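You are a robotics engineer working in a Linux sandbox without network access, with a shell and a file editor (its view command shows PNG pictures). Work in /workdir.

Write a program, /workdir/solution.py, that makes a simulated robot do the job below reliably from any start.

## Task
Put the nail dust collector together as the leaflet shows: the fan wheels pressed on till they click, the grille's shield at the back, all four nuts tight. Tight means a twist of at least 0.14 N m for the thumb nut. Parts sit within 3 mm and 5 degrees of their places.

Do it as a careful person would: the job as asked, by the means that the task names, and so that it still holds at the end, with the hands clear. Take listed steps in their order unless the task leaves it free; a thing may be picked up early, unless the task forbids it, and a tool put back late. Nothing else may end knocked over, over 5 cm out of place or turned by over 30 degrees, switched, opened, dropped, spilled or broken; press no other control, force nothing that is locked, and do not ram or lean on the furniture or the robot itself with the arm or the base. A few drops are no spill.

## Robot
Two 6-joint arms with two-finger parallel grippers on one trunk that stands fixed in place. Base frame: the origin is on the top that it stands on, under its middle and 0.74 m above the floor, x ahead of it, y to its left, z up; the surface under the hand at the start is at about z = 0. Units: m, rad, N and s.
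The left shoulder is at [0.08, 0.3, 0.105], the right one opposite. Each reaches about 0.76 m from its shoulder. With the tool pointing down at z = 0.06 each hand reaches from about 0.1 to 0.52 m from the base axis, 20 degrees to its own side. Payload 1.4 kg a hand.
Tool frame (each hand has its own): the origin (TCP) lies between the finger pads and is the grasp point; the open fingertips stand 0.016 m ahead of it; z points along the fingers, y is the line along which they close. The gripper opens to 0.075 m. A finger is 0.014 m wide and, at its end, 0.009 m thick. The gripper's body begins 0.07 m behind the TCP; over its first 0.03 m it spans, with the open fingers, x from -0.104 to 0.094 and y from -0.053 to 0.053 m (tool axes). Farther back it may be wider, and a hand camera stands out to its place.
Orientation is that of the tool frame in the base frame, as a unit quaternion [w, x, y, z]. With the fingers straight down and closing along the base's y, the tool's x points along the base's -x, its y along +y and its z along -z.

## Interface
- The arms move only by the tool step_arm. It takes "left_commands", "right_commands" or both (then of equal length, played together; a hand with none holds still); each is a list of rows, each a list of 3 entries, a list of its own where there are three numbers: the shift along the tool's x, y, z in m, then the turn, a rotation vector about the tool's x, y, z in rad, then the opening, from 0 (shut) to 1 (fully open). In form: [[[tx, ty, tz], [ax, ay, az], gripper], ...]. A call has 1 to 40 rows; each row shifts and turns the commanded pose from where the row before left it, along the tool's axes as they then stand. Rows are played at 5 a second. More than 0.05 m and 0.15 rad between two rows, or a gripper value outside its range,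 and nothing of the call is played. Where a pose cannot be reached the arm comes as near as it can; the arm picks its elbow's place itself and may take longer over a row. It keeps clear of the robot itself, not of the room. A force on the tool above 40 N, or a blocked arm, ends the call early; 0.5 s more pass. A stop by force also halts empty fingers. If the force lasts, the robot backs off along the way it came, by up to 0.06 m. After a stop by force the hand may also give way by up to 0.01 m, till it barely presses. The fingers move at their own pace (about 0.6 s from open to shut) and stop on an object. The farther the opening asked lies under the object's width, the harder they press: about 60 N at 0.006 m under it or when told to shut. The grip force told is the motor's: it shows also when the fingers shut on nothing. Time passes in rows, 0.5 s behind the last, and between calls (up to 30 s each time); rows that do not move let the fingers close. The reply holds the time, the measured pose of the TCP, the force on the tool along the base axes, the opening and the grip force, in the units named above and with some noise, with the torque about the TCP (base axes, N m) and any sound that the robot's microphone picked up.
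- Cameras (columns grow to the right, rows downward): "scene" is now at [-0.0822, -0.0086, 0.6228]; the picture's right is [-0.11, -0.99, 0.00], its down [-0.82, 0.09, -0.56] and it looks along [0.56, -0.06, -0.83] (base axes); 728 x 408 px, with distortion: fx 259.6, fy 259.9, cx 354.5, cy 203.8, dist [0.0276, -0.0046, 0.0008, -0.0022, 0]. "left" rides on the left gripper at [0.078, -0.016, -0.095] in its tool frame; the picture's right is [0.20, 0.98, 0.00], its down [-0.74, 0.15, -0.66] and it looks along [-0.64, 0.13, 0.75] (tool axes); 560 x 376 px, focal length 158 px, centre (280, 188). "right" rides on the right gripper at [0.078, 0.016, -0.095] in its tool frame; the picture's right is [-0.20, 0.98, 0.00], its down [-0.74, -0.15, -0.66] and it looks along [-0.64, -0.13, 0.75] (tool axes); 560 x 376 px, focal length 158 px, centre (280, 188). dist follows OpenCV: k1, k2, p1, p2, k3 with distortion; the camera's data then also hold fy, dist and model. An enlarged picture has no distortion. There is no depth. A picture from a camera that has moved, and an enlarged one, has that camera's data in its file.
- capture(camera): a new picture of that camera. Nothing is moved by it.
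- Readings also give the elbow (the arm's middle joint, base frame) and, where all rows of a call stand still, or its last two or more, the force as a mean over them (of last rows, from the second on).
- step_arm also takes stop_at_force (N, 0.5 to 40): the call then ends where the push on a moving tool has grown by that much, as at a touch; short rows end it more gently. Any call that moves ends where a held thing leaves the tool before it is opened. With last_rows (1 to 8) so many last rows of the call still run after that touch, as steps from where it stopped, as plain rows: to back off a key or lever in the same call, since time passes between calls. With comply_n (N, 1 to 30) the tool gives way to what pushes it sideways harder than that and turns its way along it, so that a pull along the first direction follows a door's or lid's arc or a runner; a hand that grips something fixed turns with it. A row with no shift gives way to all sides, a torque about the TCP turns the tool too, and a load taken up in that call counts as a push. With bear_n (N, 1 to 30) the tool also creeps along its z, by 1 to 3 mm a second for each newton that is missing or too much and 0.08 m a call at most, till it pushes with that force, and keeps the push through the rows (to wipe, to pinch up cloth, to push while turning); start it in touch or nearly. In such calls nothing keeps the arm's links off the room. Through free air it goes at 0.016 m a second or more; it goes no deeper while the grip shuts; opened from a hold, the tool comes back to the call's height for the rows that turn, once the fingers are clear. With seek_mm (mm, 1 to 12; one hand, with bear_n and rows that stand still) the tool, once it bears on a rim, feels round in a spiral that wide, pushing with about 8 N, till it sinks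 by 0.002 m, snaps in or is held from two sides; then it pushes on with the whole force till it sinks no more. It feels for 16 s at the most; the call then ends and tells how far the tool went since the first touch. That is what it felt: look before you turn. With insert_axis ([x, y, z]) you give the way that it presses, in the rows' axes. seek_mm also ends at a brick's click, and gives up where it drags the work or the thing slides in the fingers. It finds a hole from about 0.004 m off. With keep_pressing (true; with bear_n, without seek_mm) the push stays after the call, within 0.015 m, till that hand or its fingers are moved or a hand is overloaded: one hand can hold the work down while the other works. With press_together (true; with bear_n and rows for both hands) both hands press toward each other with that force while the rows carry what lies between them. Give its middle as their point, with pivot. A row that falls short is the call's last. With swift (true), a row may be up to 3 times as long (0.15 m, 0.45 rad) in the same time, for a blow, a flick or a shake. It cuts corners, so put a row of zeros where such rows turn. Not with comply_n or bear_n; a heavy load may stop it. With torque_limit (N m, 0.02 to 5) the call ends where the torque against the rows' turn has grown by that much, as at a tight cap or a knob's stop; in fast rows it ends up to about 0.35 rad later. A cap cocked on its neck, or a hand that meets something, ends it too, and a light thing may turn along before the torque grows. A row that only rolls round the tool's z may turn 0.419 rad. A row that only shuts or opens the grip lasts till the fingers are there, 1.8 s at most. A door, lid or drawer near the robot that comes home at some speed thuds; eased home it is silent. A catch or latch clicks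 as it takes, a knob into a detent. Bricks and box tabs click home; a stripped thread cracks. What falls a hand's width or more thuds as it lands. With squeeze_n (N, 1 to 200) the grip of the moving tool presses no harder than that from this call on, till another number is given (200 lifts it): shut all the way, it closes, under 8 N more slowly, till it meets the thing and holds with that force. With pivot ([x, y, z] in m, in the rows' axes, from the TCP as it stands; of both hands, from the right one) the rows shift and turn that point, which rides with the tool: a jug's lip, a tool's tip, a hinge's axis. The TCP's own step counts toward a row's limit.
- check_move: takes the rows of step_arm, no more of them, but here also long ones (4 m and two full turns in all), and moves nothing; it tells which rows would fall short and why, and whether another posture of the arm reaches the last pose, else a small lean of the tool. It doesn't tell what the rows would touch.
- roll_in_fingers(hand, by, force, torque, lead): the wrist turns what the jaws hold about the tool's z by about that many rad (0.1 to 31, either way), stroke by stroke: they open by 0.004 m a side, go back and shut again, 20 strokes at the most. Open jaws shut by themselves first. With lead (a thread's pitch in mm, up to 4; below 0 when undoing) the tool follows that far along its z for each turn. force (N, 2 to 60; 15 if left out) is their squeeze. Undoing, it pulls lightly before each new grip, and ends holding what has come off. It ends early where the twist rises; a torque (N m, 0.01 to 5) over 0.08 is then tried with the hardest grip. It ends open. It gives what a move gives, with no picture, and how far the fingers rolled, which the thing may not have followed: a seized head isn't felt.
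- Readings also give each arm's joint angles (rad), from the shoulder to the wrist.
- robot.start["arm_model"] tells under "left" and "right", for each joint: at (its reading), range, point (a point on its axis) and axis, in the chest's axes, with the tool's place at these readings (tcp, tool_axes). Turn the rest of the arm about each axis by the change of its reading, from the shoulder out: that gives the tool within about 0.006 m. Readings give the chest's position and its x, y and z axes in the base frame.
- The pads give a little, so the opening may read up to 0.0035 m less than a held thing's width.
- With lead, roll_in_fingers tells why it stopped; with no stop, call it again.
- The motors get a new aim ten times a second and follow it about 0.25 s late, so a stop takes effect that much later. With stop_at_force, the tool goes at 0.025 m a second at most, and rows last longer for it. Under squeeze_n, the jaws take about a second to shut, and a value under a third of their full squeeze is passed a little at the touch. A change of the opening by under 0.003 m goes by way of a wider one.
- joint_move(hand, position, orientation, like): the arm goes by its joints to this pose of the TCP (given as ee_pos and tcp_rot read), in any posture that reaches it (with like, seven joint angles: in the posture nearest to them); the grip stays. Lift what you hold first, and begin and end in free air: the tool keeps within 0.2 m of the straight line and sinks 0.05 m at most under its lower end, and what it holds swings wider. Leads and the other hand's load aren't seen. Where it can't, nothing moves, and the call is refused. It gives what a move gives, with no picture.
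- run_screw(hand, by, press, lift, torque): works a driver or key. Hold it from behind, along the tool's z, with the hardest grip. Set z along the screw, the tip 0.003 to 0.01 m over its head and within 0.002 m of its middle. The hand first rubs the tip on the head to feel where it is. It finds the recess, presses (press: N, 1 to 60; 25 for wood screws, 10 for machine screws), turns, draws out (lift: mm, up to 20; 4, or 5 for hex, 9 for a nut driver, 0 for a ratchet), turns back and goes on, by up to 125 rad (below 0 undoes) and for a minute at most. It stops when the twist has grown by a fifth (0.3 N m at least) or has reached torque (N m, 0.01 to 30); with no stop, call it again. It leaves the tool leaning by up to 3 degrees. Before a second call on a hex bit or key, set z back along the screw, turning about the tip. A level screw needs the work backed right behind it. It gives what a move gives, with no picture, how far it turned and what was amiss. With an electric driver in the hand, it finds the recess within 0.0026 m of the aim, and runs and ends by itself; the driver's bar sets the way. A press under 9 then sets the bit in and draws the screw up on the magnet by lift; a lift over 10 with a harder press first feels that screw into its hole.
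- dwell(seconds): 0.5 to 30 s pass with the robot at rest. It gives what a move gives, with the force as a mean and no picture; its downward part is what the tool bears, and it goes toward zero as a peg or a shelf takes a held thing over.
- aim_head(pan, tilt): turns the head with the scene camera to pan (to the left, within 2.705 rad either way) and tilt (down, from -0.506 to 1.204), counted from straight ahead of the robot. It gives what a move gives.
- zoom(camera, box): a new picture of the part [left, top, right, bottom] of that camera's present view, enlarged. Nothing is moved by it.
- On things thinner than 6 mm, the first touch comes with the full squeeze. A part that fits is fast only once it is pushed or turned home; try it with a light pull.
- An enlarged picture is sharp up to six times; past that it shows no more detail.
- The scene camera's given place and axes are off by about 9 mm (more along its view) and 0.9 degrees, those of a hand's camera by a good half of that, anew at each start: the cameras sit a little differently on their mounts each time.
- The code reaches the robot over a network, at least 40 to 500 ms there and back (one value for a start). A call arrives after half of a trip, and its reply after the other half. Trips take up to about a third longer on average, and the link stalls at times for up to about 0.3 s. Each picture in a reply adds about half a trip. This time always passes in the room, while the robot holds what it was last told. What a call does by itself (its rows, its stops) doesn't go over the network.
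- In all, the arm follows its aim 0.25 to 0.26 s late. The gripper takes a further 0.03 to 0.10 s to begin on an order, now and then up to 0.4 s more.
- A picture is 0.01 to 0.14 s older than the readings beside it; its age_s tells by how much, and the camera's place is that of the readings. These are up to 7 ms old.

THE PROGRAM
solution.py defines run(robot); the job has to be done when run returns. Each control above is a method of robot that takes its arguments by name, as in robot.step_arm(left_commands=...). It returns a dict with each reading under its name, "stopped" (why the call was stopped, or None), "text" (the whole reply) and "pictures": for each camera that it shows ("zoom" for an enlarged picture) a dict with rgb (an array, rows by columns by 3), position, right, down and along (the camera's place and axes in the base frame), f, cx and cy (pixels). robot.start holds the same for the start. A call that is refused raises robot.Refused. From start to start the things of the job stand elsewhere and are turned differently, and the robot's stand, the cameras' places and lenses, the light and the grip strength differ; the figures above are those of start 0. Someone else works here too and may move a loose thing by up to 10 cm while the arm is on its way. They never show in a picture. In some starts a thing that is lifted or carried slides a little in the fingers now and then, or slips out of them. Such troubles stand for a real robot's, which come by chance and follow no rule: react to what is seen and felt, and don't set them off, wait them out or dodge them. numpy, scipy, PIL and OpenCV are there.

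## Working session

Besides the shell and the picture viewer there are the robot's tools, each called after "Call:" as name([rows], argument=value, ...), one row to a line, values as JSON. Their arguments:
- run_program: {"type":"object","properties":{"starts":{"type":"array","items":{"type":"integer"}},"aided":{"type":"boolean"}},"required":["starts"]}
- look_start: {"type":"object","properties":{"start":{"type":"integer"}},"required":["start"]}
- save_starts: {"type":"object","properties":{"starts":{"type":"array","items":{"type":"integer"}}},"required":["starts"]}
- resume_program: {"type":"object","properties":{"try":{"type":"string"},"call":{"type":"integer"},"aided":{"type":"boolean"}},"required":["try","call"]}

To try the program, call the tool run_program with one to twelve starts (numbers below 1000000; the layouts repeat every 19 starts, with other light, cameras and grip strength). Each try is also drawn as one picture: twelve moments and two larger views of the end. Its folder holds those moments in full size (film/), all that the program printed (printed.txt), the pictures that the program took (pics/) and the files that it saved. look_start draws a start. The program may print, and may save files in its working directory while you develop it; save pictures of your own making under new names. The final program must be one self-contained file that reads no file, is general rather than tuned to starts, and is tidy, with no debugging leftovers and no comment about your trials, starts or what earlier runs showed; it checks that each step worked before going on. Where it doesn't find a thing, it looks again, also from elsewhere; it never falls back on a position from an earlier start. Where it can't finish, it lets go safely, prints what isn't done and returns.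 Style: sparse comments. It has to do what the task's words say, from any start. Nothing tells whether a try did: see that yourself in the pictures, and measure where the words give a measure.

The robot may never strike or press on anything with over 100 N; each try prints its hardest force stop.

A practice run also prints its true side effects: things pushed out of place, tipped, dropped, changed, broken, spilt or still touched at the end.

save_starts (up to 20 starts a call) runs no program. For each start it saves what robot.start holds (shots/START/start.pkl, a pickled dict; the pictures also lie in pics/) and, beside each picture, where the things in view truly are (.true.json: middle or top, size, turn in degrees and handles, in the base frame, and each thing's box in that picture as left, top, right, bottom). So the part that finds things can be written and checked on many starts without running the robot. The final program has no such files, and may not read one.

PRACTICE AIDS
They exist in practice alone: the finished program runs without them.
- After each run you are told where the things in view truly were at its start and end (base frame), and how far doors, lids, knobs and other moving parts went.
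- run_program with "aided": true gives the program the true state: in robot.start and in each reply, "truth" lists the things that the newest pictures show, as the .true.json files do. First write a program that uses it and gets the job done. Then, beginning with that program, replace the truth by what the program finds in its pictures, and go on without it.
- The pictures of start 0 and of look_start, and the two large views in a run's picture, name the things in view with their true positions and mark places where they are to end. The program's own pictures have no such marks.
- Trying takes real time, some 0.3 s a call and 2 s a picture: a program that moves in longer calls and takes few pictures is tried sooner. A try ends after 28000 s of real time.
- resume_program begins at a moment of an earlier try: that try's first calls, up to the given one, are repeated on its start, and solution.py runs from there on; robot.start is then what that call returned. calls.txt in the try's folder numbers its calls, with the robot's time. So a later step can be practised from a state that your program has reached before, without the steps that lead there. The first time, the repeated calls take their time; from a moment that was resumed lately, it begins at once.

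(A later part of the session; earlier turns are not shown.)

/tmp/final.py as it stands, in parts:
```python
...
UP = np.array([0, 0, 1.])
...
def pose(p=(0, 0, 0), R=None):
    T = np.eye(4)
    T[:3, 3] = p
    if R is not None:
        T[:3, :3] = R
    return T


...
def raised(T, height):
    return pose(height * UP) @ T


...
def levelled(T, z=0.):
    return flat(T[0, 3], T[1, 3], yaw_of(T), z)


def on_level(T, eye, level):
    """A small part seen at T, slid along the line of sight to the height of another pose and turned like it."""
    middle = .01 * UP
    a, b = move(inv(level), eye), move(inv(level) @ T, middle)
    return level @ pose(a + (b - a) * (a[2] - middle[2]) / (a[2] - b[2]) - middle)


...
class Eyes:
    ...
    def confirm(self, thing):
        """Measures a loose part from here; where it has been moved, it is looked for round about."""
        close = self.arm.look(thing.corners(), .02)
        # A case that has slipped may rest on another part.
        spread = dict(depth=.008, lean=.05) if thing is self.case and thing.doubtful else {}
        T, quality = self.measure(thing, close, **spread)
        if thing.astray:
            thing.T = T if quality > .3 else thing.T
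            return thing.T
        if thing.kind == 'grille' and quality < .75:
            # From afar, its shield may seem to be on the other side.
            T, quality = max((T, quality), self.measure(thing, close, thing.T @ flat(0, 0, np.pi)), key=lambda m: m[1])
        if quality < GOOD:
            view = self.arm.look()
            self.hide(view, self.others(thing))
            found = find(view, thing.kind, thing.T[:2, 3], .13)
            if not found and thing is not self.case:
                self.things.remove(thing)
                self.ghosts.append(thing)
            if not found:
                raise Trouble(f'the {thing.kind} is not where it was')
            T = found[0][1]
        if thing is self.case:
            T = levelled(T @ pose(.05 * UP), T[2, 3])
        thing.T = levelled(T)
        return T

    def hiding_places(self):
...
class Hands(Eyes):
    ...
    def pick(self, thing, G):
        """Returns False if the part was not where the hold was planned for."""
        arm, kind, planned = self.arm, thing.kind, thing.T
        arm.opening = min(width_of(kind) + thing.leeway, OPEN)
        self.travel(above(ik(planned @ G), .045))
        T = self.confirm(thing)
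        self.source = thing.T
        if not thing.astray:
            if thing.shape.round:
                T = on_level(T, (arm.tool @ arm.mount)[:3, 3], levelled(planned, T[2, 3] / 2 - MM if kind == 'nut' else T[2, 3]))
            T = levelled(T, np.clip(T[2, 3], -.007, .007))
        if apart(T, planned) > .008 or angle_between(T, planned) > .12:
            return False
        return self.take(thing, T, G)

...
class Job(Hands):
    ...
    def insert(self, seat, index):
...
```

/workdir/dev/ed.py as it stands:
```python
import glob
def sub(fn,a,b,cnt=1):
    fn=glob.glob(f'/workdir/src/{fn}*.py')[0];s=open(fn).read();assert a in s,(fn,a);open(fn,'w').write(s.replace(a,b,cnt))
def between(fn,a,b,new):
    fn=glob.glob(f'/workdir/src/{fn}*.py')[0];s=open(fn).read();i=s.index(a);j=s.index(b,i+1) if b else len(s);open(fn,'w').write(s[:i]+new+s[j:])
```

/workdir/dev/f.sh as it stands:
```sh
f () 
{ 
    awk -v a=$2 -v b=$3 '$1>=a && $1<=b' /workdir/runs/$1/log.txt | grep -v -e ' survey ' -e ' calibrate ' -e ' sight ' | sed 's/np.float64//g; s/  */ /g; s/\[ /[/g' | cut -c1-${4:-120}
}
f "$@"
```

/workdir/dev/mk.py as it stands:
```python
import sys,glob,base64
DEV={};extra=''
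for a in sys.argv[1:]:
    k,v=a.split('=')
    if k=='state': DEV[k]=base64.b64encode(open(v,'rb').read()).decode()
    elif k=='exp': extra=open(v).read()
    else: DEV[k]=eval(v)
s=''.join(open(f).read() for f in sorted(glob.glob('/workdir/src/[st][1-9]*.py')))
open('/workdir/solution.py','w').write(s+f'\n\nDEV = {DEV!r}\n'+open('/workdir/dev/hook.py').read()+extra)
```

```bash
cd /workdir; ls runs | tail -15; grep -n "measure case\|TROUBLE\|at grasp" runs/045_start87/log.txt | sed 's/  */ /g' | tail -40 | cut -c1-140; cat src/s1_geom.py | sed -n 1,110p
```

```text
044_start54
044_start55
044_start56
045_start57
045_start81
045_start84
045_start86
045_start87
045_start89
045_start90
045_start91
045_start92
045_start93
045_start94
045_start98
18:44 66s measure case 0.75 [-1.8 7.1 1.2 -0. -0. -0.4] #6
29:52 90s at grasp motor 1.0 [ 0.7 1.5 1.5 -0.2 -0. -0.1] [ 0.5 -0.3 -0.2 0.1 0.5 0.7] 
34:70 111s at grasp nut 0.5 [ 1. 0.4 2.5 -0.3 0.6 -0.2] [ 0.3 -0.9 0.3 -0.2 0.3 0.5] 
37:77 119s TROUBLE dropped for a test 
38:90 129s measure case 0.75 [-0.1 0.2 -0.2 -0. -0. -0. ] #9
52:115 169s measure case 0.76 [ 0.1 -0.1 -0.3 -0. -0.1 0.1] #13
65:131 224s at grasp nut 0.6 [ 0.6 -0.9 0.4 -0.1 -0.1 -0.1] [ 0.2 -0.8 -0.2 0.3 0.6 0.3] 
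68:150 243s measure case 0.76 [-0. 0.1 -0.1 -0. 0. 0. ] #17
77:154 262s measure case 0.71 [ 0.4 -0.8 0.3 -0.1 -0.1 0. ] #18
78:157 267s at grasp case 0.7 [ 0.1 0.9 2.6 -0.4 -0.1 -0.1] [ 0.2 -0.9 -0.1 0.1 0.5 0.3] 
81:164 278s TROUBLE dropped for a test 
82:177 287s measure case 0.27 [ 4.4 12.4 -9.4 -0.3 -2.3 8.7] #19
91:181 317s measure case 0.57 [ 1.5 -3.1 19.1 -2.1 -10.3 -0.3] #20
92:184 323s at grasp case 0.8 [-1. 0.2 -9.6 -0.2 -1.3 -0. ] [ 0.3 -1.1 0.2 0. 0.4 0.5] 
93:184 323s TROUBLE the fingers do not get round the case 
94:197 333s measure case 0.24 [-2. 5.6 0.8 0.3 -0.3 0.5] #21
103:201 368s measure case 0.48 [ 0.1 -3.3 16.5 -2.6 -9.2 -0.1] #22
105:205 374s measure case 0.5 [ 5.4 1.5 12.2 0.5 -7.2 0.5] #23
106:209 382s at grasp case 0.7 [-0.2 0.5 -9.2 -0.2 -1. -0. ] [ 0.2 -1.3 0.2 0.1 0.5 0.4] 
107:209 382s TROUBLE the fingers do not get round the case 
108:222 392s measure case 0.26 [ 0. 13.6 1.6 1. -1.6 6.3] #24
117:226 425s measure case 0.46 [-3.3 0.6 11.3 0.8 -6.6 0.4] #25
119:230 431s measure case 0.59 [ 12. -3.8 18.9 -1.9 -11.2 -0.8] #26
120:233 436s at grasp case 0.9 [-0.8 0. -9.9 0.1 -1.5 -0.2] [ 0.3 -1. -0.1 0.3 0.5 0.3] 
121:233 436s TROUBLE the fingers do not get round the case 
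122:246 446s measure case 0.28 [-6.8 18.3 -3.2 1.1 -2.2 6.7] #27
131:250 472s measure case 0.6 [ 1.7 1.1 17.5 1.3 -10.4 0. ] #28
132:253 478s at grasp case 0.8 [-2.4 -0.5 -9.4 0. -1.4 -0.2] [ 0.2 -0.4 -0.8 0.6 0.5 0.6] 
133:253 478s TROUBLE the fingers do not get round the case 
"""Assembles the nail dust collector with the right arm."""
import re
from contextlib import suppress
from functools import cached_property
from itertools import islice, product

import cv2
import numpy as np

MM = 1e-3
DEG = np.pi / 180
UP = np.array([0, 0, 1.])


# ---------------------------------------------------------------- geometry

def unit(v):
    v = np.asarray(v, float)
    return v / np.maximum(np.linalg.norm(v, axis=-1, keepdims=True), 1e-12)


def skew(v):
    return np.array([[0, -v[2], v[1]], [v[2], 0, -v[0]], [-v[1], v[0], 0]])


def rot(v):
    return cv2.Rodrigues(np.asarray(v, float))[0]


def rotvec(R):
    v = np.array([R[2, 1] - R[1, 2], R[0, 2] - R[2, 0], R[1, 0] - R[0, 1]]) / 2
    sine, cosine = np.linalg.norm(v), (np.trace(R) - 1) / 2
    return v * np.arctan2(sine, cosine) / max(sine, 1e-12) if cosine > -.9 else cv2.Rodrigues(R)[0].ravel()


def pose(p=(0, 0, 0), R=None):
    T = np.eye(4)
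    T[:3, 3] = p
    if R is not None:
        T[:3, :3] = R
    return T


def flat(x, y, yaw=0., z=0.):
    return pose([x, y, z], rot([0, 0, yaw]))


def inv(T):
    return pose(-T[:3, :3].T @ T[:3, 3], T[:3, :3].T)


def move(T, P):
    return np.asarray(P, float) @ T[:3, :3].T + T[:3, 3]


def twist(x):
    return pose(x[:3], rot(x[3:6]))


def untwist(T):
    return np.r_[T[:3, 3], rotvec(T[:3, :3])]


def adjoint(T):
    R = T[:3, :3]
    return np.block([[R, skew(T[:3, 3]) @ R], [np.zeros((3, 3)), R]])


def raised(T, height):
    return pose(height * UP) @ T


def yaw_of(T):
    return np.arctan2(T[1, 0] - T[0, 1], T[0, 0] + T[1, 1])


def lean_of(T):
    return np.arccos(np.clip(T[2, 2], -1, 1))


def levelled(T, z=0.):
    return flat(T[0, 3], T[1, 3], yaw_of(T), z)


def on_level(T, eye, level):
    """A small part seen at T, slid along the line of sight to the height of another pose and turned like it."""
    middle = .01 * UP
    a, b = move(inv(level), eye), move(inv(level) @ T, middle)
    return level @ pose(a + (b - a) * (a[2] - middle[2]) / (a[2] - b[2]) - middle)


def wrap(angle, period=2 * np.pi):
    return (angle + period / 2) % period - period / 2


def angle_between(A, B):
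    return np.linalg.norm(rotvec(A[:3, :3].T @ B[:3, :3]))


def apart(A, B):
    return np.linalg.norm(A[:2, 3] - B[:2, 3])


# ---------------------------------------------------------------- kinematics of the right arm

FOOT = np.array([.06, -.3])
JOINT_POINTS = np.array([[.06, -.3, .064], [.08, -.3, .105], [.08, -.3, .369],
                         [.325, -.3, .429], [.3989, -.3, .429], [.4343, -.3, .429]])
JOINT_AXES = np.array([[0, 0, 1.], [0, 1, 0], [0, 1, 0], [0, 1, 0], [0, 0, -1], [1, 0, 0]])
Q_ZERO = np.array([0, 0, 1, 0, 1, 0]) * np.pi / 2
```

```bash
cd /workdir; cat > /tmp/p.py <<'E'
import sys; sys.path.insert(0,'/workdir/dev')
from ed import *
sub('s9',"""        if thing is self.case:
            T = levelled(T @ pose(.05 * UP), T[2, 3])
        thing.T = levelled(T)
        return T
""","""        thing.T = levelled(T @ pose(.05 * UP) if thing is self.case else T)
        return T
""")
sub('s9',"""        if not thing.astray:
            if thing.shape.round:
                T = on_level(""","""        if thing is self.case:
            T = raised(thing.T, np.clip((T @ G - thing.T @ G)[2, 3], -.007, .04 if thing.doubtful else .007))
        elif not thing.astray:
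            if thing.shape.round:
                T = on_level(""")
E
python3 /tmp/p.py; python3 dev/final.py /tmp/final.py; python3 dev/mk.py; mkdir -p bak/src_046; cp src/* bak/src_046
```

```text
never used: []
long lines: 0 of 2378
```

Call:
run_program(starts=[100,102,103,104,105,111,112,113,114,117,118,120])

```text
start 100: the program ran to its end; ended at 1773 s after 1062 calls; force stops 0; side effects: none; picture: runs/046_start100/film.png
truly, at the start (base frame, m): dust collector case middle [0.542, -0.262, 0.041], turned 134.0 degrees; fan motor middle [0.195, 0.016, 0.014], turned -92.0 degrees; pleated filter middle [0.621, -0.45, 0.011], turned 84.0 degrees; fan motor middle [0.186, -0.192, 0.014], turned -61.0 degrees; pleated filter middle [0.697, -0.561, 0.011], turned 101.0 degrees; fan guard middle [0.575, -0.661, 0.011], turned -40.0 degrees; top grille middle [0.38, -0.424, 0.014], turned 144.0 degrees; wrist rest middle [0.736, -0.425, 0.018], turned -47.0 degrees; fan wheel middle [0.303, -0.247, 0.008], turned -61.0 degrees; fan wheel middle [0.276, -0.069, 0.008], turned 49.0 degrees; thumb nut middle [0.412, -0.166, 0.008], turned 49.0 degrees; thumb nut middle [0.325, -0.129, 0.008], turned -129.0 degrees; thumb nut middle [0.369, -0.057, 0.008], turned -12.0 degrees; thumb nut middle [0.426, -0.091, 0.008], turned -173.0 degrees; bamboo tray middle [0.323, 0.356, 0.015], turned 45.0 degrees; dust collector leaflet middle [0.298, -0.664, 0.133], turned 132.0 degrees
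truly, at the end (base frame, m): dust collector case middle [0.276, -0.04, 0.041], turned 139.0 degrees; pleated filter middle [0.289, -0.091, 0.056], turned 139.0 degrees; pleated filter middle [0.223, -0.035, 0.056], turned 139.0 degrees; fan guard middle [0.257, -0.062, 0.053], turned 139.0 degrees; top grille middle [0.257, -0.062, 0.081], turned 139.0 degrees; wrist rest middle [0.313, 0.002, 0.063], turned 139.0 degrees; thumb nut middle [0.307, -0.154, 0.078], turned 38.0 degrees; thumb nut middle [0.354, -0.099, 0.078], turned -149.0 degrees; thumb nut middle [0.206, 0.029, 0.078], turned -91.0 degrees; thumb nut middle [0.159, -0.026, 0.078], turned -115.0 degrees; bamboo tray middle [0.323, 0.356, 0.015], turned 45.0 degrees
Trying again: the arm was stopped: stopped in row 5 (right hand): the held thing left the tool; the commanded pose is now the measured one
Done.

start 102: the program ran to its end; ended at 1748 s after 964 calls; force stops 0; side effects: none; picture: runs/046_start102/film.png
truly, at the start (base frame, m): dust collector case middle [0.457, -0.222, 0.041], turned 135.0 degrees; fan motor middle [0.353, -0.077, 0.014], turned 26.0 degrees; pleated filter middle [0.55, -0.402, 0.011], turned 95.0 degrees; fan motor middle [0.081, -0.128, 0.014], turned -100.0 degrees; pleated filter middle [0.642, -0.491, 0.011], turned -137.0 degrees; fan guard middle [0.496, -0.557, 0.011], turned 130.0 degrees; top grille middle [0.337, -0.39, 0.014], turned 138.0 degrees; wrist rest middle [0.708, -0.358, 0.018], turned 145.0 degrees; fan wheel middle [0.202, -0.255, 0.008], turned -92.0 degrees; fan wheel middle [0.232, -0.044, 0.008], turned 146.0 degrees; thumb nut middle [0.41, -0.038, 0.008], turned -77.0 degrees; thumb nut middle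 [0.369, -0.002, 0.008], turned -5.0 degrees; thumb nut middle [0.195, 0.03, 0.008], turned 167.0 degrees; thumb nut middle [0.298, 0.06, 0.008], turned -170.0 degrees; bamboo tray middle [0.252, 0.426, 0.015], turned 45.0 degrees; dust collector leaflet middle [0.255, -0.587, 0.133], turned 138.0 degrees
truly, at the end (base frame, m): dust collector case middle [0.32, -0.123, 0.041], turned 134.0 degrees; pleated filter middle [0.328, -0.175, 0.056], turned 134.0 degrees; pleated filter middle [0.268, -0.113, 0.056], turned -46.0 degrees; fan guard middle [0.298, -0.144, 0.053], turned -46.0 degrees; top grille middle [0.299, -0.143, 0.081], turned 134.0 degrees; wrist rest middle [0.36, -0.083, 0.063], turned 134.0 degrees; thumb nut middle [0.204, -0.098, 0.078], turned -100.0 degrees; thumb nut middle [0.341, -0.239, 0.078], turned -64.0 degrees; thumb nut middle [0.392, -0.189, 0.078], turned 85.0 degrees; thumb nut middle [0.256, -0.048, 0.078], turned 157.0 degrees; bamboo tray middle [0.252, 0.426, 0.015], turned 45.0 degrees
Done.

start 103: the program ran to its end; ended at 1845 s after 1077 calls; force stops 0; side effects: none; picture: runs/046_start103/film.png
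truly, at the start (base frame, m): dust collector case middle [0.52, -0.307, 0.041], turned 137.0 degrees; fan motor middle [0.39, -0.166, 0.014], turned -129.0 degrees; fan motor middle [0.462, -0.1, 0.014], turned 123.0 degrees; pleated filter middle [0.699, -0.568, 0.011], turned -93.0 degrees; fan guard middle [0.557, -0.622, 0.011], turned -44.0 degrees; top grille middle [0.362, -0.441, 0.014], turned 138.0 degrees; wrist rest middle [0.729, -0.427, 0.018], turned 134.0 degrees; fan wheel middle [0.211, -0.282, 0.008], turned 163.0 degrees; fan wheel middle [0.213, -0.086, 0.008], turned 33.0 degrees; thumb nut middle [0.301, -0.154, 0.008], turned -52.0 degrees; thumb nut middle [0.376, -0.219, 0.008], turned 123.0 degrees; thumb nut middle [0.344, -0.093, 0.008], turned 76.0 degrees; thumb nut middle [0.302, 0.061, 0.008], turned -175.0 degrees; bamboo tray middle [0.323, 0.356, 0.015], turned 45.0 degrees; dust collector leaflet middle [0.24, -0.62, 0.133], turned 131.0 degrees
truly, at the end (base frame, m): dust collector case middle [0.261, -0.062, 0.041], turned 140.0 degrees; pleated filter middle [0.275, -0.113, 0.056], turned 140.0 degrees; fan motor middle [0.208, -0.057, 0.021], turned -111.0 degrees; pleated filter middle [0.208, -0.057, 0.056], turned -39.0 degrees; fan guard middle [0.242, -0.083, 0.053], turned 140.0 degrees; top grille middle [0.243, -0.084, 0.081], turned 141.0 degrees; wrist rest middle [0.297, -0.018, 0.063], turned 140.0 degrees; thumb nut middle [0.294, -0.175, 0.078], turned -65.0 degrees; thumb nut middle [0.189, 0.006, 0.078], turned 146.0 degrees; thumb nut middle [0.34, -0.119, 0.078], turned 13.0 degrees; thumb nut middle [0.143, -0.05, 0.078], turned -163.0 degrees; bamboo tray middle [0.323, 0.356, 0.015], turned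 45.0 degrees
Done.

start 104: the program ran to its end; ended at 2071 s after 1092 calls; force stops 0; side effects: none; picture: runs/046_start104/film.png
truly, at the start (base frame, m): dust collector case middle [0.46, -0.202, 0.041], turned 135.0 degrees; fan motor middle [0.323, -0.098, 0.014], turned 157.0 degrees; pleated filter middle [0.563, -0.407, 0.011], turned 132.0 degrees; fan motor middle [0.212, 0.036, 0.014], turned -167.0 degrees; pleated filter middle [0.431, -0.486, 0.011], turned -36.0 degrees; fan guard middle [0.555, -0.597, 0.011], turned 112.0 degrees; top grille middle [0.305, -0.361, 0.014], turned 142.0 degrees; wrist rest middle [0.701, -0.38, 0.018], turned -25.0 degrees; fan wheel middle [0.196, -0.152, 0.008], turned 1.0 degrees; fan wheel middle [0.074, -0.113, 0.008], turned -117.0 degrees; thumb nut middle [0.42, -0.042, 0.008], turned 62.0 degrees; thumb nut middle [0.341, -0.022, 0.008], turned 27.0 degrees; thumb nut middle [0.238, -0.017, 0.008], turned -145.0 degrees; thumb nut middle [0.286, 0.021, 0.008], turned 145.0 degrees; bamboo tray middle [0.252, 0.426, 0.015], turned 45.0 degrees; dust collector leaflet middle [0.212, -0.586, 0.133], turned 136.0 degrees
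truly, at the end (base frame, m): dust collector case middle [0.368, -0.124, 0.041], turned 121.0 degrees; pleated filter middle [0.319, -0.102, 0.056], turned 121.0 degrees; pleated filter middle [0.366, -0.177, 0.056], turned -59.0 degrees; fan guard middle [0.342, -0.14, 0.053], turned 121.0 degrees; top grille middle [0.341, -0.139, 0.081], turned 121.0 degrees; wrist rest middle [0.417, -0.095, 0.063], turned 121.0 degrees; thumb nut middle [0.323, -0.037, 0.078], turned 168.0 degrees; thumb nut middle [0.261, -0.074, 0.078], turned -22.0 degrees; thumb nut middle [0.424, -0.205, 0.078], turned 29.0 degrees; thumb nut middle [0.362, -0.242, 0.078], turned 38.0 degrees; bamboo tray middle [0.252, 0.426, 0.015], turned 45.0 degrees
Done.

start 105: the program ran to its end; ended at 1397 s after 941 calls; force stops 0; side effects: none; picture: runs/046_start105/film.png
truly, at the start (base frame, m): dust collector case middle [0.52, -0.291, 0.041], turned 139.0 degrees; fan motor middle [0.377, -0.029, 0.014], turned 145.0 degrees; pleated filter middle [0.606, -0.485, 0.011], turned 137.0 degrees; fan motor middle [0.413, -0.081, 0.014], turned 110.0 degrees; pleated filter middle [0.707, -0.567, 0.011], turned 154.0 degrees; fan guard middle [0.566, -0.709, 0.011], turned 65.0 degrees; top grille middle [0.406, -0.434, 0.014], turned 134.0 degrees; wrist rest middle [0.752, -0.429, 0.018], turned -57.0 degrees; fan wheel middle [0.275, -0.243, 0.008], turned -137.0 degrees; fan wheel middle [0.165, -0.15, 0.008], turned 71.0 degrees; thumb nut middle [0.364, -0.159, 0.008], turned 47.0 degrees; thumb nut middle [0.273, -0.133, 0.008], turned -16.0 degrees; thumb nut middle [0.231, -0.059, 0.008], turned -81.0 degrees; thumb nut middle [0.309, -0.003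, 0.008], turned 110.0 degrees; bamboo tray middle [0.323, 0.356, 0.015], turned 45.0 degrees; dust collector leaflet middle [0.279, -0.563, 0.133], turned 135.0 degrees
truly, at the end (base frame, m): dust collector case middle [0.254, -0.027, 0.041], turned 146.0 degrees; fan motor middle [0.273, -0.075, 0.021], turned 98.0 degrees; pleated filter middle [0.272, -0.076, 0.056], turned 146.0 degrees; pleated filter middle [0.383, -0.244, 0.011], turned 107.0 degrees; fan guard middle [0.236, -0.051, 0.053], turned 145.0 degrees; top grille middle [0.178, -0.172, 0.014], turned 140.0 degrees; wrist rest middle [0.752, -0.429, 0.018], turned -57.0 degrees; fan wheel middle [0.202, -0.027, 0.033], turned 152.0 degrees; thumb nut middle [0.355, -0.197, 0.008], turned -74.0 degrees; thumb nut middle [0.312, -0.312, 0.008], turned -105.0 degrees; thumb nut middle [0.266, -0.352, 0.008], turned 65.0 degrees; bamboo tray middle [0.323, 0.356, 0.015], turned 45.0 degrees
Trying again: the filter slipped out
Trying again: the arm was stopped: stopped in row 9 (right hand): the held thing left the tool; the commanded pose is now the measured one
Trying again: no filter is in sight
Trying again: no filter is in sight
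Trying again: no filter is in sight
Trying again: no filter is in sight
Not done: filter 2, grille 1, nut 1, nut 2, nut 3, nut 4, rest 1

start 111: the program ran to its end; ended at 2059 s after 1252 calls; force stops 0; side effects: none; picture: runs/046_start111/film.png
truly, at the start (base frame, m): dust collector case middle [0.538, -0.288, 0.041], turned -138.0 degrees; fan motor middle [0.464, -0.183, 0.014], turned -55.0 degrees; pleated filter middle [0.636, -0.51, 0.011], turned -27.0 degrees; fan motor middle [0.257, -0.109, 0.014], turned -3.0 degrees; pleated filter middle [0.741, -0.655, 0.011], turned -137.0 degrees; fan guard middle [0.516, -0.742, 0.011], turned -83.0 degrees; top grille middle [0.397, -0.466, 0.014], turned 122.0 degrees; wrist rest middle [0.746, -0.404, 0.018], turned 140.0 degrees; fan wheel middle [0.187, -0.298, 0.008], turned 151.0 degrees; fan wheel middle [0.116, -0.185, 0.008], turned -117.0 degrees; thumb nut middle [0.335, -0.12, 0.008], turned 156.0 degrees; thumb nut middle [0.398, -0.119, 0.008], turned 0.0 degrees; thumb nut middle [0.444, -0.058, 0.008], turned -28.0 degrees; thumb nut middle [0.153, -0.112, 0.008], turned -179.0 degrees; bamboo tray middle [0.323, 0.356, 0.015], turned 45.0 degrees; dust collector leaflet middle [0.224, -0.56, 0.133], turned 135.0 degrees
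truly, at the end (base frame, m): dust collector case middle [0.252, -0.027, 0.041], turned 145.0 degrees; pleated filter middle [0.272, -0.077, 0.056], turned 145.0 degrees; pleated filter middle [0.201, -0.026, 0.056], turned -35.0 degrees; fan guard middle [0.236, -0.051, 0.053], turned -35.0 degrees; top grille middle [0.236, -0.051, 0.081], turned 145.0 degrees; wrist rest middle [0.28, 0.025, 0.07], turned -35.0 degrees; thumb nut middle [0.336, -0.079, 0.078], turned 172.0 degrees; thumb nut middle [0.176, 0.034, 0.078], turned 15.0 degrees; thumb nut middle [0.134, -0.025, 0.078], turned 35.0 degrees; thumb nut middle [0.295, -0.137, 0.078], turned 39.0 degrees; bamboo tray middle [0.323, 0.356, 0.015], turned 45.0 degrees
Trying again: the case slipped out
Trying again: the arm was stopped: stopped in row 6 (right hand): the held thing left the tool; the commanded pose is now the measured one
Trying again: the arm was stopped: stopped in row 9 (right hand): the held thing left the tool; the commanded pose is now the measured one
Trying again: the arm was stopped: stopped in row 21 (right hand): the held thing left the tool; the commanded pose is now the measured one
Trying again: the rest is out of reach
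Trying again: the rest is out of reach
Trying again: the rest is out of reach
Trying again: the rest is out of reach
Not done: rest 1

start 112: the program ran to its end; ended at 1821 s after 1062 calls; force stops 0; side effects: none; picture: runs/046_start112/film.png
truly, at the start (base frame, m): dust collector case middle [0.555, -0.28, 0.041], turned -44.0 degrees; fan motor middle [0.347, -0.239, 0.014], turned -19.0 degrees; pleated filter middle [0.611, -0.485, 0.011], turned 144.0 degrees; fan motor middle [0.264, 0.062, 0.014], turned -173.0 degrees; pleated filter middle [0.722, -0.597, 0.011], turned -37.0 degrees; fan guard middle [0.584, -0.678, 0.011], turned 137.0 degrees; top grille middle [0.399, -0.463, 0.014], turned 134.0 degrees; wrist rest middle [0.723, -0.44, 0.018], turned 140.0 degrees; fan wheel middle [0.247, -0.321, 0.008], turned 160.0 degrees; fan wheel middle [0.182, -0.206, 0.008], turned 158.0 degrees; thumb nut middle [0.433, -0.179, 0.008], turned 4.0 degrees; thumb nut middle [0.356, -0.095, 0.008], turned 30.0 degrees; thumb nut middle [0.405, -0.132, 0.008], turned 144.0 degrees; thumb nut middle [0.366, -0.024, 0.008], turned 82.0 degrees; bamboo tray middle [0.323, 0.356, 0.015], turned 45.0 degrees; dust collector leaflet middle [0.205, -0.556, 0.133], turned 125.0 degrees
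truly, at the end (base frame, m): dust collector case middle [0.231, -0.095, 0.041], turned -40.0 degrees; pleated filter middle [0.216, -0.045, 0.056], turned -39.0 degrees; pleated filter middle [0.282, -0.1, 0.056], turned 140.0 degrees; fan guard middle [0.25, -0.071, 0.053], turned 140.0 degrees; top grille middle [0.25, -0.072, 0.081], turned -39.0 degrees; wrist rest middle [0.195, -0.138, 0.063], turned 141.0 degrees; thumb nut middle [0.303, -0.162, 0.078], turned -8.0 degrees; thumb nut middle [0.152, -0.037, 0.078], turned 33.0 degrees; thumb nut middle [0.198, 0.018, 0.078], turned -126.0 degrees; thumb nut middle [0.349, -0.107, 0.078], turned 56.0 degrees; bamboo tray middle [0.323, 0.356, 0.015], turned 45.0 degrees
Trying again: the arm was stopped: stopped in row 11 (right hand): the held thing left the tool; the commanded pose is now the measured one
Done.

start 113: the program ran to its end; ended at 2271 s after 1228 calls; force stops 0; side effects: none; picture: runs/046_start113/film.png
truly, at the start (base frame, m): dust collector case middle [0.475, -0.272, 0.041], turned 136.0 degrees; fan motor middle [0.233, -0.043, 0.014], turned -86.0 degrees; pleated filter middle [0.604, -0.419, 0.011], turned -92.0 degrees; fan motor middle [0.343, -0.08, 0.014], turned -175.0 degrees; pleated filter middle [0.715, -0.522, 0.011], turned 147.0 degrees; fan guard middle [0.555, -0.591, 0.011], turned 134.0 degrees; top grille middle [0.363, -0.386, 0.014], turned 135.0 degrees; wrist rest middle [0.738, -0.402, 0.018], turned 133.0 degrees; fan wheel middle [0.244, -0.233, 0.008], turned 164.0 degrees; fan wheel middle [0.146, -0.16, 0.008], turned 115.0 degrees; thumb nut middle [0.435, -0.096, 0.008], turned -134.0 degrees; thumb nut middle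 [0.377, -0.14, 0.008], turned 65.0 degrees; thumb nut middle [0.395, -0.052, 0.008], turned -142.0 degrees; thumb nut middle [0.105, -0.063, 0.008], turned 100.0 degrees; bamboo tray middle [0.288, 0.391, 0.015], turned 45.0 degrees; dust collector leaflet middle [0.294, -0.578, 0.133], turned 140.0 degrees
truly, at the end (base frame, m): dust collector case middle [0.248, -0.032, 0.041], turned 145.0 degrees; pleated filter middle [0.265, -0.081, 0.056], turned -35.0 degrees; pleated filter middle [0.193, -0.031, 0.056], turned -35.0 degrees; fan guard middle [0.231, -0.056, 0.053], turned -35.0 degrees; top grille middle [0.232, -0.056, 0.081], turned 145.0 degrees; wrist rest middle [0.28, 0.014, 0.063], turned -35.0 degrees; thumb nut middle [0.171, 0.03, 0.078], turned -129.0 degrees; thumb nut middle [0.291, -0.142, 0.078], turned 49.0 degrees; thumb nut middle [0.13, -0.029, 0.078], turned -142.0 degrees; thumb nut middle [0.332, -0.082, 0.078], turned 71.0 degrees; bamboo tray middle [0.288, 0.391, 0.015], turned 45.0 degrees
Done.

start 114: the program ran to its end; ended at 1805 s after 1109 calls; force stops 0; side effects: none; picture: runs/046_start114/film.png
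truly, at the start (base frame, m): dust collector case middle [0.462, -0.209, 0.041], turned 126.0 degrees; fan motor middle [0.199, 0.094, 0.014], turned -146.0 degrees; pleated filter middle [0.559, -0.426, 0.011], turned 159.0 degrees; fan motor middle [0.414, -0.035, 0.014], turned -135.0 degrees; pleated filter middle [0.664, -0.529, 0.011], turned -85.0 degrees; fan guard middle [0.527, -0.61, 0.011], turned 111.0 degrees; top grille middle [0.3, -0.36, 0.014], turned 141.0 degrees; wrist rest middle [0.699, -0.346, 0.018], turned -41.0 degrees; fan wheel middle [0.222, -0.117, 0.008], turned -24.0 degrees; fan wheel middle [0.022, -0.155, 0.008], turned -162.0 degrees; thumb nut middle [0.325, -0.113, 0.008], turned 148.0 degrees; thumb nut middle [0.347, -0.068, 0.008], turned 141.0 degrees; thumb nut middle [0.302, -0.003, 0.008], turned -36.0 degrees; thumb nut middle [0.202, -0.018, 0.008], turned -24.0 degrees; bamboo tray middle [0.252, 0.426, 0.015], turned 45.0 degrees; dust collector leaflet middle [0.198, -0.566, 0.133], turned 130.0 degrees
truly, at the end (base frame, m): dust collector case middle [0.319, -0.125, 0.041], turned 124.0 degrees; pleated filter middle [0.319, -0.179, 0.056], turned -56.0 degrees; fan motor middle [0.27, -0.105, 0.021], turned -50.0 degrees; pleated filter middle [0.269, -0.105, 0.056], turned -56.0 degrees; fan guard middle [0.294, -0.141, 0.053], turned 124.0 degrees; top grille middle [0.296, -0.142, 0.081], turned 124.0 degrees; wrist rest middle [0.367, -0.093, 0.063], turned -56.0 degrees; thumb nut middle [0.321, -0.243, 0.078], turned 124.0 degrees; thumb nut middle [0.27, -0.04, 0.078], turned 91.0 degrees; thumb nut middle [0.21, -0.081, 0.078], turned -70.0 degrees; thumb nut middle [0.38, -0.202, 0.078], turned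 -136.0 degrees; bamboo tray middle [0.252, 0.426, 0.015], turned 45.0 degrees
Done.

start 117: the program ran to its end; ended at 2249 s after 1320 calls; force stops 0; side effects: none; picture: runs/046_start117/film.png
truly, at the start (base frame, m): dust collector case middle [0.529, -0.285, 0.041], turned 146.0 degrees; fan motor middle [0.243, 0.053, 0.014], turned -135.0 degrees; pleated filter middle [0.593, -0.497, 0.011], turned 135.0 degrees; fan motor middle [0.265, -0.099, 0.014], turned 34.0 degrees; pleated filter middle [0.687, -0.575, 0.011], turned 94.0 degrees; fan guard middle [0.537, -0.699, 0.011], turned -3.0 degrees; top grille middle [0.371, -0.415, 0.014], turned 152.0 degrees; wrist rest middle [0.74, -0.429, 0.018], turned -36.0 degrees; fan wheel middle [0.292, -0.178, 0.008], turned 49.0 degrees; fan wheel middle [0.191, -0.235, 0.008], turned 115.0 degrees; thumb nut middle [0.429, -0.101, 0.008], turned -160.0 degrees; thumb nut middle [0.357, -0.127, 0.008], turned -96.0 degrees; thumb nut middle [0.254, -0.033, 0.008], turned -1.0 degrees; thumb nut middle [0.302, 0.06, 0.008], turned -150.0 degrees; bamboo tray middle [0.323, 0.356, 0.015], turned 45.0 degrees; dust collector leaflet middle [0.206, -0.545, 0.133], turned 132.0 degrees
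truly, at the end (base frame, m): dust collector case middle [0.217, -0.075, 0.041], turned 144.0 degrees; pleated filter middle [0.234, -0.126, 0.056], turned -36.0 degrees; pleated filter middle [0.163, -0.074, 0.056], turned 144.0 degrees; fan guard middle [0.199, -0.099, 0.053], turned 144.0 degrees; top grille middle [0.199, -0.099, 0.081], turned 144.0 degrees; wrist rest middle [0.251, -0.029, 0.063], turned 144.0 degrees; thumb nut middle [0.257, -0.186, 0.078], turned 172.0 degrees; thumb nut middle [0.3, -0.128, 0.078], turned -89.0 degrees; thumb nut middle [0.099, -0.07, 0.078], turned -7.0 degrees; thumb nut middle [0.142, -0.012, 0.078], turned -160.0 degrees; bamboo tray middle [0.323, 0.356, 0.015], turned 45.0 degrees
Trying again: the fingers missed the wheel
Trying again: the arm was stopped: stopped in row 19 (right hand): the held thing left the tool; the commanded pose is now the measured one
Done.

start 118: the program ran to its end; ended at 1995 s after 1193 calls; force stops 0; side effects: none; picture: runs/046_start118/film.png
truly, at the start (base frame, m): dust collector case middle [0.461, -0.188, 0.041], turned 130.0 degrees; fan motor middle [0.155, -0.123, 0.014], turned -17.0 degrees; pleated filter middle [0.543, -0.391, 0.011], turned -160.0 degrees; fan motor middle [0.08, -0.149, 0.014], turned -118.0 degrees; pleated filter middle [0.651, -0.527, 0.011], turned -152.0 degrees; fan guard middle [0.47, -0.523, 0.011], turned -35.0 degrees; top grille middle [0.308, -0.373, 0.014], turned 132.0 degrees; wrist rest middle [0.713, -0.387, 0.018], turned 152.0 degrees; fan wheel middle [0.201, -0.213, 0.008], turned -135.0 degrees; fan wheel middle [0.267, -0.107, 0.008], turned 37.0 degrees; thumb nut middle [0.367, -0.026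, 0.008], turned 163.0 degrees; thumb nut middle [0.34, 0.017, 0.008], turned 134.0 degrees; thumb nut middle [0.337, -0.074, 0.008], turned -140.0 degrees; thumb nut middle [0.188, 0.023, 0.008], turned 50.0 degrees; bamboo tray middle [0.252, 0.426, 0.015], turned 45.0 degrees; dust collector leaflet middle [0.197, -0.565, 0.133], turned 130.0 degrees
truly, at the end (base frame, m): dust collector case middle [0.366, -0.163, 0.041], turned 127.0 degrees; pleated filter middle [0.368, -0.214, 0.056], turned -53.0 degrees; pleated filter middle [0.315, -0.146, 0.056], turned -53.0 degrees; fan guard middle [0.341, -0.181, 0.053], turned -53.0 degrees; top grille middle [0.343, -0.18, 0.081], turned 127.0 degrees; wrist rest middle [0.411, -0.128, 0.063], turned 127.0 degrees; thumb nut middle [0.43, -0.237, 0.078], turned -40.0 degrees; thumb nut middle [0.254, -0.124, 0.078], turned 91.0 degrees; thumb nut middle [0.312, -0.081, 0.078], turned 52.0 degrees; thumb nut middle [0.372, -0.281, 0.078], turned -46.0 degrees; bamboo tray middle [0.252, 0.426, 0.015], turned 45.0 degrees
Trying again: the case slipped out
Trying again: the fingers do not get round the motor
Trying again: the fingers missed the wheel
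Done.

start 120: the program ran to its end; ended at 1979 s after 1078 calls; force stops 0; side effects: none; picture: runs/046_start120/film.png
truly, at the start (base frame, m): dust collector case middle [0.546, -0.279, 0.041], turned 142.0 degrees; fan motor middle [0.339, -0.228, 0.014], turned 154.0 degrees; fan motor middle [0.268, -0.21, 0.014], turned -57.0 degrees; pleated filter middle [0.534, -0.533, 0.011], turned 49.0 degrees; fan guard middle [0.562, -0.698, 0.011], turned 25.0 degrees; top grille middle [0.371, -0.426, 0.014], turned 146.0 degrees; wrist rest middle [0.756, -0.564, 0.018], turned 92.0 degrees; fan wheel middle [0.209, -0.328, 0.008], turned 145.0 degrees; fan wheel middle [0.132, -0.116, 0.008], turned 110.0 degrees; thumb nut middle [0.464, -0.134, 0.008], turned 174.0 degrees; thumb nut middle [0.374, -0.183, 0.008], turned 75.0 degrees; thumb nut middle [0.349, -0.083, 0.008], turned 41.0 degrees; thumb nut middle [0.27, -0.044, 0.008], turned 110.0 degrees; bamboo tray middle [0.323, 0.356, 0.015], turned 45.0 degrees; dust collector leaflet middle [0.228, -0.588, 0.133], turned 134.0 degrees
truly, at the end (base frame, m): dust collector case middle [0.273, -0.044, 0.041], turned 140.0 degrees; pleated filter middle [0.22, -0.039, 0.056], turned 140.0 degrees; pleated filter middle [0.287, -0.094, 0.056], turned 140.0 degrees; fan guard middle [0.254, -0.067, 0.053], turned 140.0 degrees; top grille middle [0.255, -0.066, 0.081], turned 140.0 degrees; wrist rest middle [0.309, 0.0, 0.063], turned 140.0 degrees; thumb nut middle [0.156, -0.032, 0.078], turned -119.0 degrees; thumb nut middle [0.202, 0.024, 0.078], turned 112.0 degrees; thumb nut middle [0.307, -0.157, 0.078], turned -89.0 degrees; thumb nut middle [0.353, -0.102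, 0.078], turned 23.0 degrees; bamboo tray middle [0.323, 0.356, 0.015], turned 45.0 degrees
Trying again: the fingers missed the rest
Done.
```

```bash
cd /workdir; mkdir -p keep; cp -al runs/046_* keep/ 2>/dev/null; grep -H "TROUBLE\|HEARD" runs/046_*/log.txt | cut -c1-150; grep -n TROUBLE runs/046_start105/log.txt | head -1
```

```text
runs/046_start100/log.txt:331 439s TROUBLE the arm was stopped: stopped in row 5 (right hand): the held thing left the tool; the commanded pose is now
runs/046_start105/log.txt:492 705s TROUBLE the filter slipped out 
runs/046_start105/log.txt:525 762s TROUBLE the arm was stopped: stopped in row 9 (right hand): the held thing left the tool; the commanded pose is now
runs/046_start105/log.txt:620 907s TROUBLE no filter is in sight 
runs/046_start105/log.txt:695 1018s TROUBLE no filter is in sight 
runs/046_start105/log.txt:770 1126s TROUBLE no filter is in sight 
runs/046_start105/log.txt:935 1387s TROUBLE no filter is in sight 
runs/046_start111/log.txt:101 158s TROUBLE the case slipped out 
runs/046_start111/log.txt:327 467s TROUBLE the arm was stopped: stopped in row 6 (right hand): the held thing left the tool; the commanded pose is now
runs/046_start111/log.txt:1163 1961s TROUBLE the arm was stopped: stopped in row 9 (right hand): the held thing left the tool; the commanded pose is n
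runs/046_start111/log.txt:1194 2004s TROUBLE the arm was stopped: stopped in row 21 (right hand): the held thing left the tool; the commanded pose is 
runs/046_start111/log.txt:1207 2014s TROUBLE the rest is out of reach 
runs/046_start111/log.txt:1220 2025s TROUBLE the rest is out of reach 
runs/046_start111/log.txt:1233 2036s TROUBLE the rest is out of reach 
runs/046_start111/log.txt:1246 2048s TROUBLE the rest is out of reach 
runs/046_start112/log.txt:384 534s TROUBLE the arm was stopped: stopped in row 11 (right hand): the held thing left the tool; the commanded pose is no
runs/046_start117/log.txt:53 94s TROUBLE the fingers missed the wheel 
runs/046_start117/log.txt:493 746s TROUBLE the arm was stopped: stopped in row 19 (right hand): the held thing left the tool; the commanded pose is no
runs/046_start118/log.txt:122 192s TROUBLE the case slipped out 
runs/046_start118/log.txt:234 357s TROUBLE the fingers do not get round the motor 
runs/046_start118/log.txt:460 625s TROUBLE the fingers missed the wheel 
runs/046_start120/log.txt:1014 1886s TROUBLE the fingers missed the rest 
264:492 705s TROUBLE the filter slipped out 
```

View /workdir/runs/046_start105/film.png

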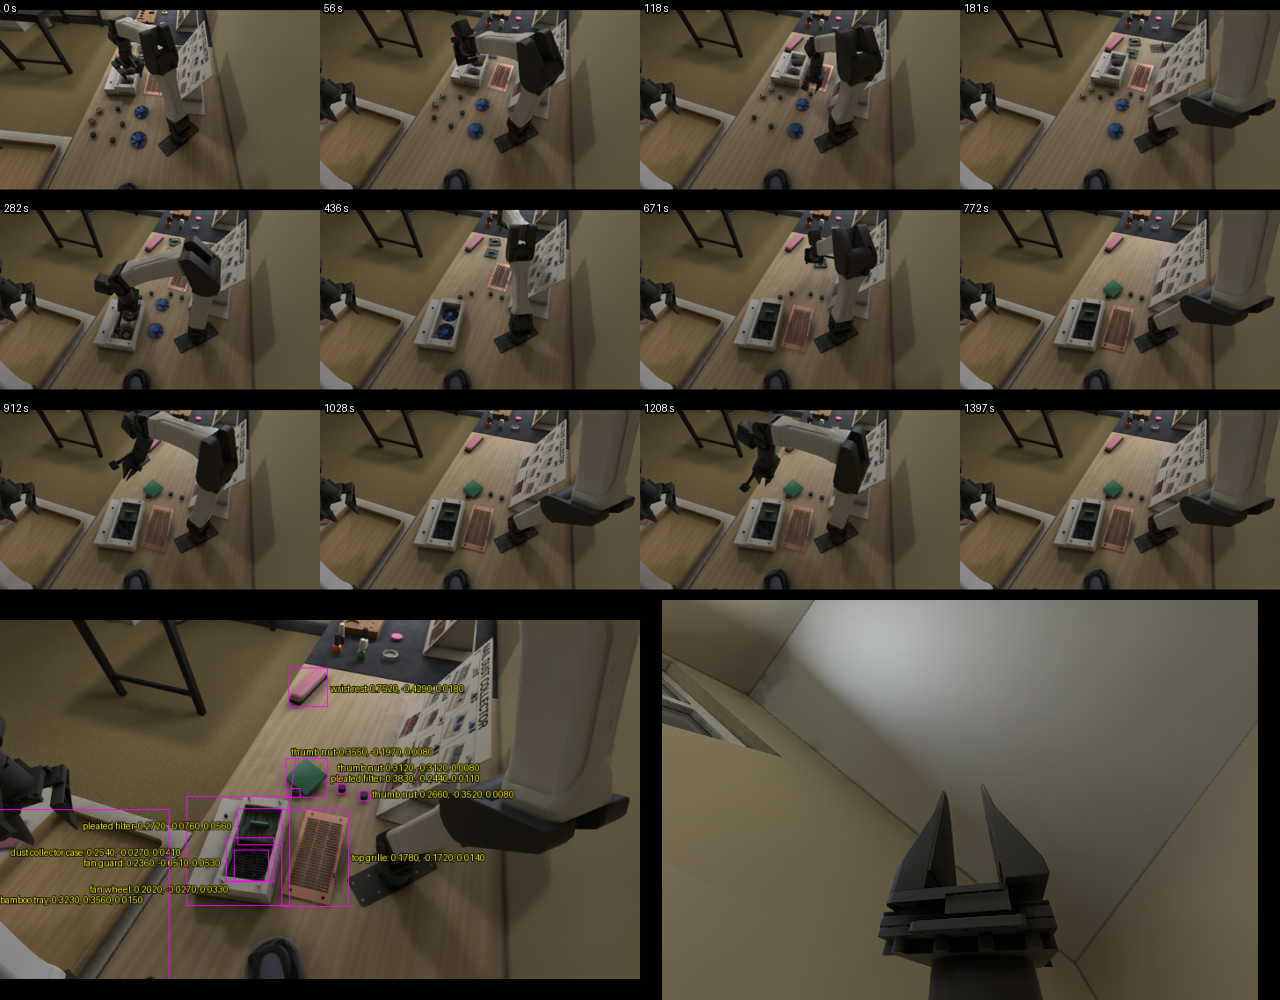

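```bash
cd /workdir; bash dev/f.sh 046_start105 440 545 150; echo; bash dev/f.sh 046_start111 1120 1210 150
```

```text
440 624s at grasp filter 0.8 [0.4 -0.4 1.8 0.1 0.3 -0.2] [0.4 -0.4 -0.8 0.4 0.4 0.7] 
441 625s grip 4.5 50.5 [0. -0. 1.6 0. 0.1 -0. ] 
443 626s held 1 0.61 [1.5 0.3 -0.7 -0.4 -0.5 0.3] #86
443 626s turn 0.0 
448 633s held 1 0.6 [0.1 0.2 -0.4 0.4 -0.1 0.1] #87
449 633s measure case 0.67 [-0.2 -0.3 3.7 -0.5 -0.9 0.3] #88
451 637s settled 0.46 
452 637s held 0.4 0.63 [-0. -0.1 0.1 0.1 0. 0. ] #89
453 637s measure case 0.63 [0.2 -0.4 4.5 -0.6 -1. -0.1] #90
453 637s hover [-0.2 -0.2 21.7 0.5 -0.1 0.2] 
454 639s dipped [-0.2 0.9 14.4 1.4 -0.5 -0. ] [-2.0, 1.3, 1.6] 
455 640s lowered [-0.5 1. 3.3 1. -0.4 0. ] [4.0, 4.4, 0.8] 
456 641s lowered [0.2 0.5 -0.5 0.8 -0.3 0.1] [5.8, 5.8, 1.8] 
457 642s lowered [-0.2 0.2 -2. 0.6 -0.3 0. ] [2.9, 3.8, 3.7] 
458 643s lowered [-0.2 0.2 -2.4 0.5 -0.3 0. ] [3.1, 6.2, 5.5] 
462 646s measure case 0.7 [-0.5 1.2 4.4 -0.4 -0.9 -0.1] #91
463 646s measure filter 0.8 [-0.3 -0.6 -1. 0.1 0.3 0.2] #92
463 646s seated filter 0.8 [-0.3 -0.6 -1. 0.1 0.3 0.2] 
463 646s CHECKPOINT 6 
463 646s bring filter inf [((2.4), None)] [-0.2 0.1 -0. ] 
467 654s measure filter 0.5 [0.1 -1.4 -1.4 2.1 -1.4 -1.2] #93
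469 659s pressed [-3.3 2.4 -6.6] 
470 666s dragged [-203. 84.8 -0. ] [-202.7 82.7 0. ] 
473 668s measure filter 0.5 [-0.9 1.6 -0.5 0.4 -0.8 0.9] #94
473 668s fetch filter [503.3 -487.3] [(0.3), (0.3), (1.3)] 
479 682s measure filter 0.67 [-1.7 -0.2 0.6 0.8 0.1 -0.3] #95
483 688s at grasp filter 0.9 [0.5 -1.3 2.7 0.2 -0.1 -0.1] [0.4 -0.7 -0.5 0.4 0.4 0.9] 
484 689s grip 4.5 49.5 [0.6 -0. 2.6 0. 0. -0. ] 
486 690s held 1 0.6 [-0.1 -0. -0.8 -0.3 1. 0.4] #96
486 690s turn 0.0 
491 703s STOPPED step_arm stopped in row 4 (right hand): the held thing left the tool; the commanded pose is now the measured one 
492 705s TROUBLE the filter slipped out 
505 716s measure case 0.83 [-1. 1. -0.1 0. 0. -0.2] #97
513 734s examine filter 0.71 [198.6 -25.4 64.8] [205. -28.9 60.7] 14 #98
513 734s examine filter 0.71 [198.6 -25.4 64.8] [205. -28.9 60.7] 14 #99
514 734s stow filter 4.6 [205. -28.9] [410. -299.1] 
518 753s measure filter 0.6 [0.5 -0.2 0.6 0.3 -0.6 0.3] #100
521 757s at grasp filter 0.5 [-0.2 -0.2 0. -0.2 -0.4 -0.1] [0.2 -0.7 -0.2 0.2 0.4 0.3] 
522 758s grip 4.5 50.3 [0.4 0. 1.3 -0. 0. -0. ] 
525 762s STOPPED step_arm stopped in row 9 (right hand): the held thing left the tool; the commanded pose is now the measured one 
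525 762s TROUBLE the arm was stopped: stopped in row 9 (right hand): the held thing left the tool; the commanded pose is now the measured one 
538 772s measure case 0.81 [-0. -0. -0.1 0. 0. -0. ] #101

1124 1891s STOPPED step_arm stopped in row 10 (right hand): the torque grew by the amount asked; the commanded pose is now the measured one 
1124 1891s stroke 38.4 True 20.8 [0.6 2. -0.2 -0. 0.2 0.8] 
1130 1903s STOPPED step_arm stopped in row 13 (right hand): the torque grew by the amount asked; the commanded pose is now the measured one 
1130 1903s wring stopped in row 13 (r [0.4 0.3 -0.2 0.2 0.1 9. ] 
1131 1906s STOPPED step_arm stopped in row 7 (right hand): the torque grew by the amount asked; the commanded pose is now the measured one 
1131 1906s wring stopped in row 7 (ri [-0.3 0.3 0. 0.1 -0.1 3. ] 
1131 1906s tight 38.4 
1133 1909s CHECKPOINT 12 
1133 1909s bring rest inf [((2.5), None)] [-0.2 0. -0. ] 
1137 1917s measure rest 0.61 [-0.4 -6.2 -6.4 -3.4 0.7 -1. ] #140
1139 1922s pressed [-4.3 -3.2 -4.7] 
1140 1929s dragged [-236.9 38.5 -0. ] [-233.5 36.8 0. ] 
1143 1931s measure rest 0.61 [-3.2 4.3 -0.9 2.6 -1.9 2.5] #141
1143 1931s fetch rest [512.6 -375. ] [(0.7), (1.3), (2.3)] 
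1149 1941s measure closed 0.71 [3. -0.2 1.8 0.1 -0.8 -0.1] #142
1150 1941s measure closed 0.7 [-0.4 0.1 1.6 0.2 -0.5 0.1] #143
1154 1949s measure rest 0.8 [1.3 -6.3 0.2 -2. -0.8 -1.6] #144
1158 1955s at grasp rest 0.4 [0.5 0.2 1.1 -0.3 0.2 -0.2] [0. -1. -0.2 0.2 0.6 0.5] 
1159 1956s grip 45.2 56.9 [0.7 -0. 2.5 -0. 0.4 -0. ] 
1161 1958s held 1 0.77 [1.2 -0.4 -0.5 0.2 -0.7 -0.2] #145
1161 1958s turn 0.2 
1163 1961s STOPPED step_arm stopped in row 9 (right hand): the held thing left the tool; the commanded pose is now the measured one 
1163 1961s TROUBLE the arm was stopped: stopped in row 9 (right hand): the held thing left the tool; the commanded pose is now the measured one 
1176 1971s measure closed 0.77 [-1.4 0.6 -0.5 0.3 0.1 -0.4] #146
1176 1971s fetch rest [498.2 -328.8] [(0.2), (1.3), (2.3)] 
1181 1984s measure closed 0.73 [1.8 -0.6 1.8 0.1 -0.7 0.3] #147
1182 1984s measure closed 0.7 [-0.1 0.1 1.6 0.3 -0.6 0.1] #148
1186 1990s measure rest 0.65 [-6.8 -1. 2.9 -0.1 1.7 -0.2] #149
1189 1995s at grasp rest 1.1 [-0.2 -1.3 -1.6 -0.2 -0.3 -0.1] [0.3 -0.8 -0.5 0.4 0.4 0.4] 
1190 1996s grip 44.5 57.2 [1.1 -0. 2.2 -0. 0.7 -0. ] 
1192 1998s held 1 0.81 [0.8 -0.2 -3. 0.5 -1.1 0.2] #150
1192 1998s turn 0.2 
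1194 2004s STOPPED step_arm stopped in row 21 (right hand): the held thing left the tool; the commanded pose is now the measured one 
1194 2004s TROUBLE the arm was stopped: stopped in row 21 (right hand): the held thing left the tool; the commanded pose is now the measured one 
1207 2014s measure closed 0.71 [-1.1 0.6 1. 0.2 0.1 -0.3] #151
1207 2014s bring rest inf [(inf, None)] None 
1207 2014s TROUBLE the rest is out of reach 
```

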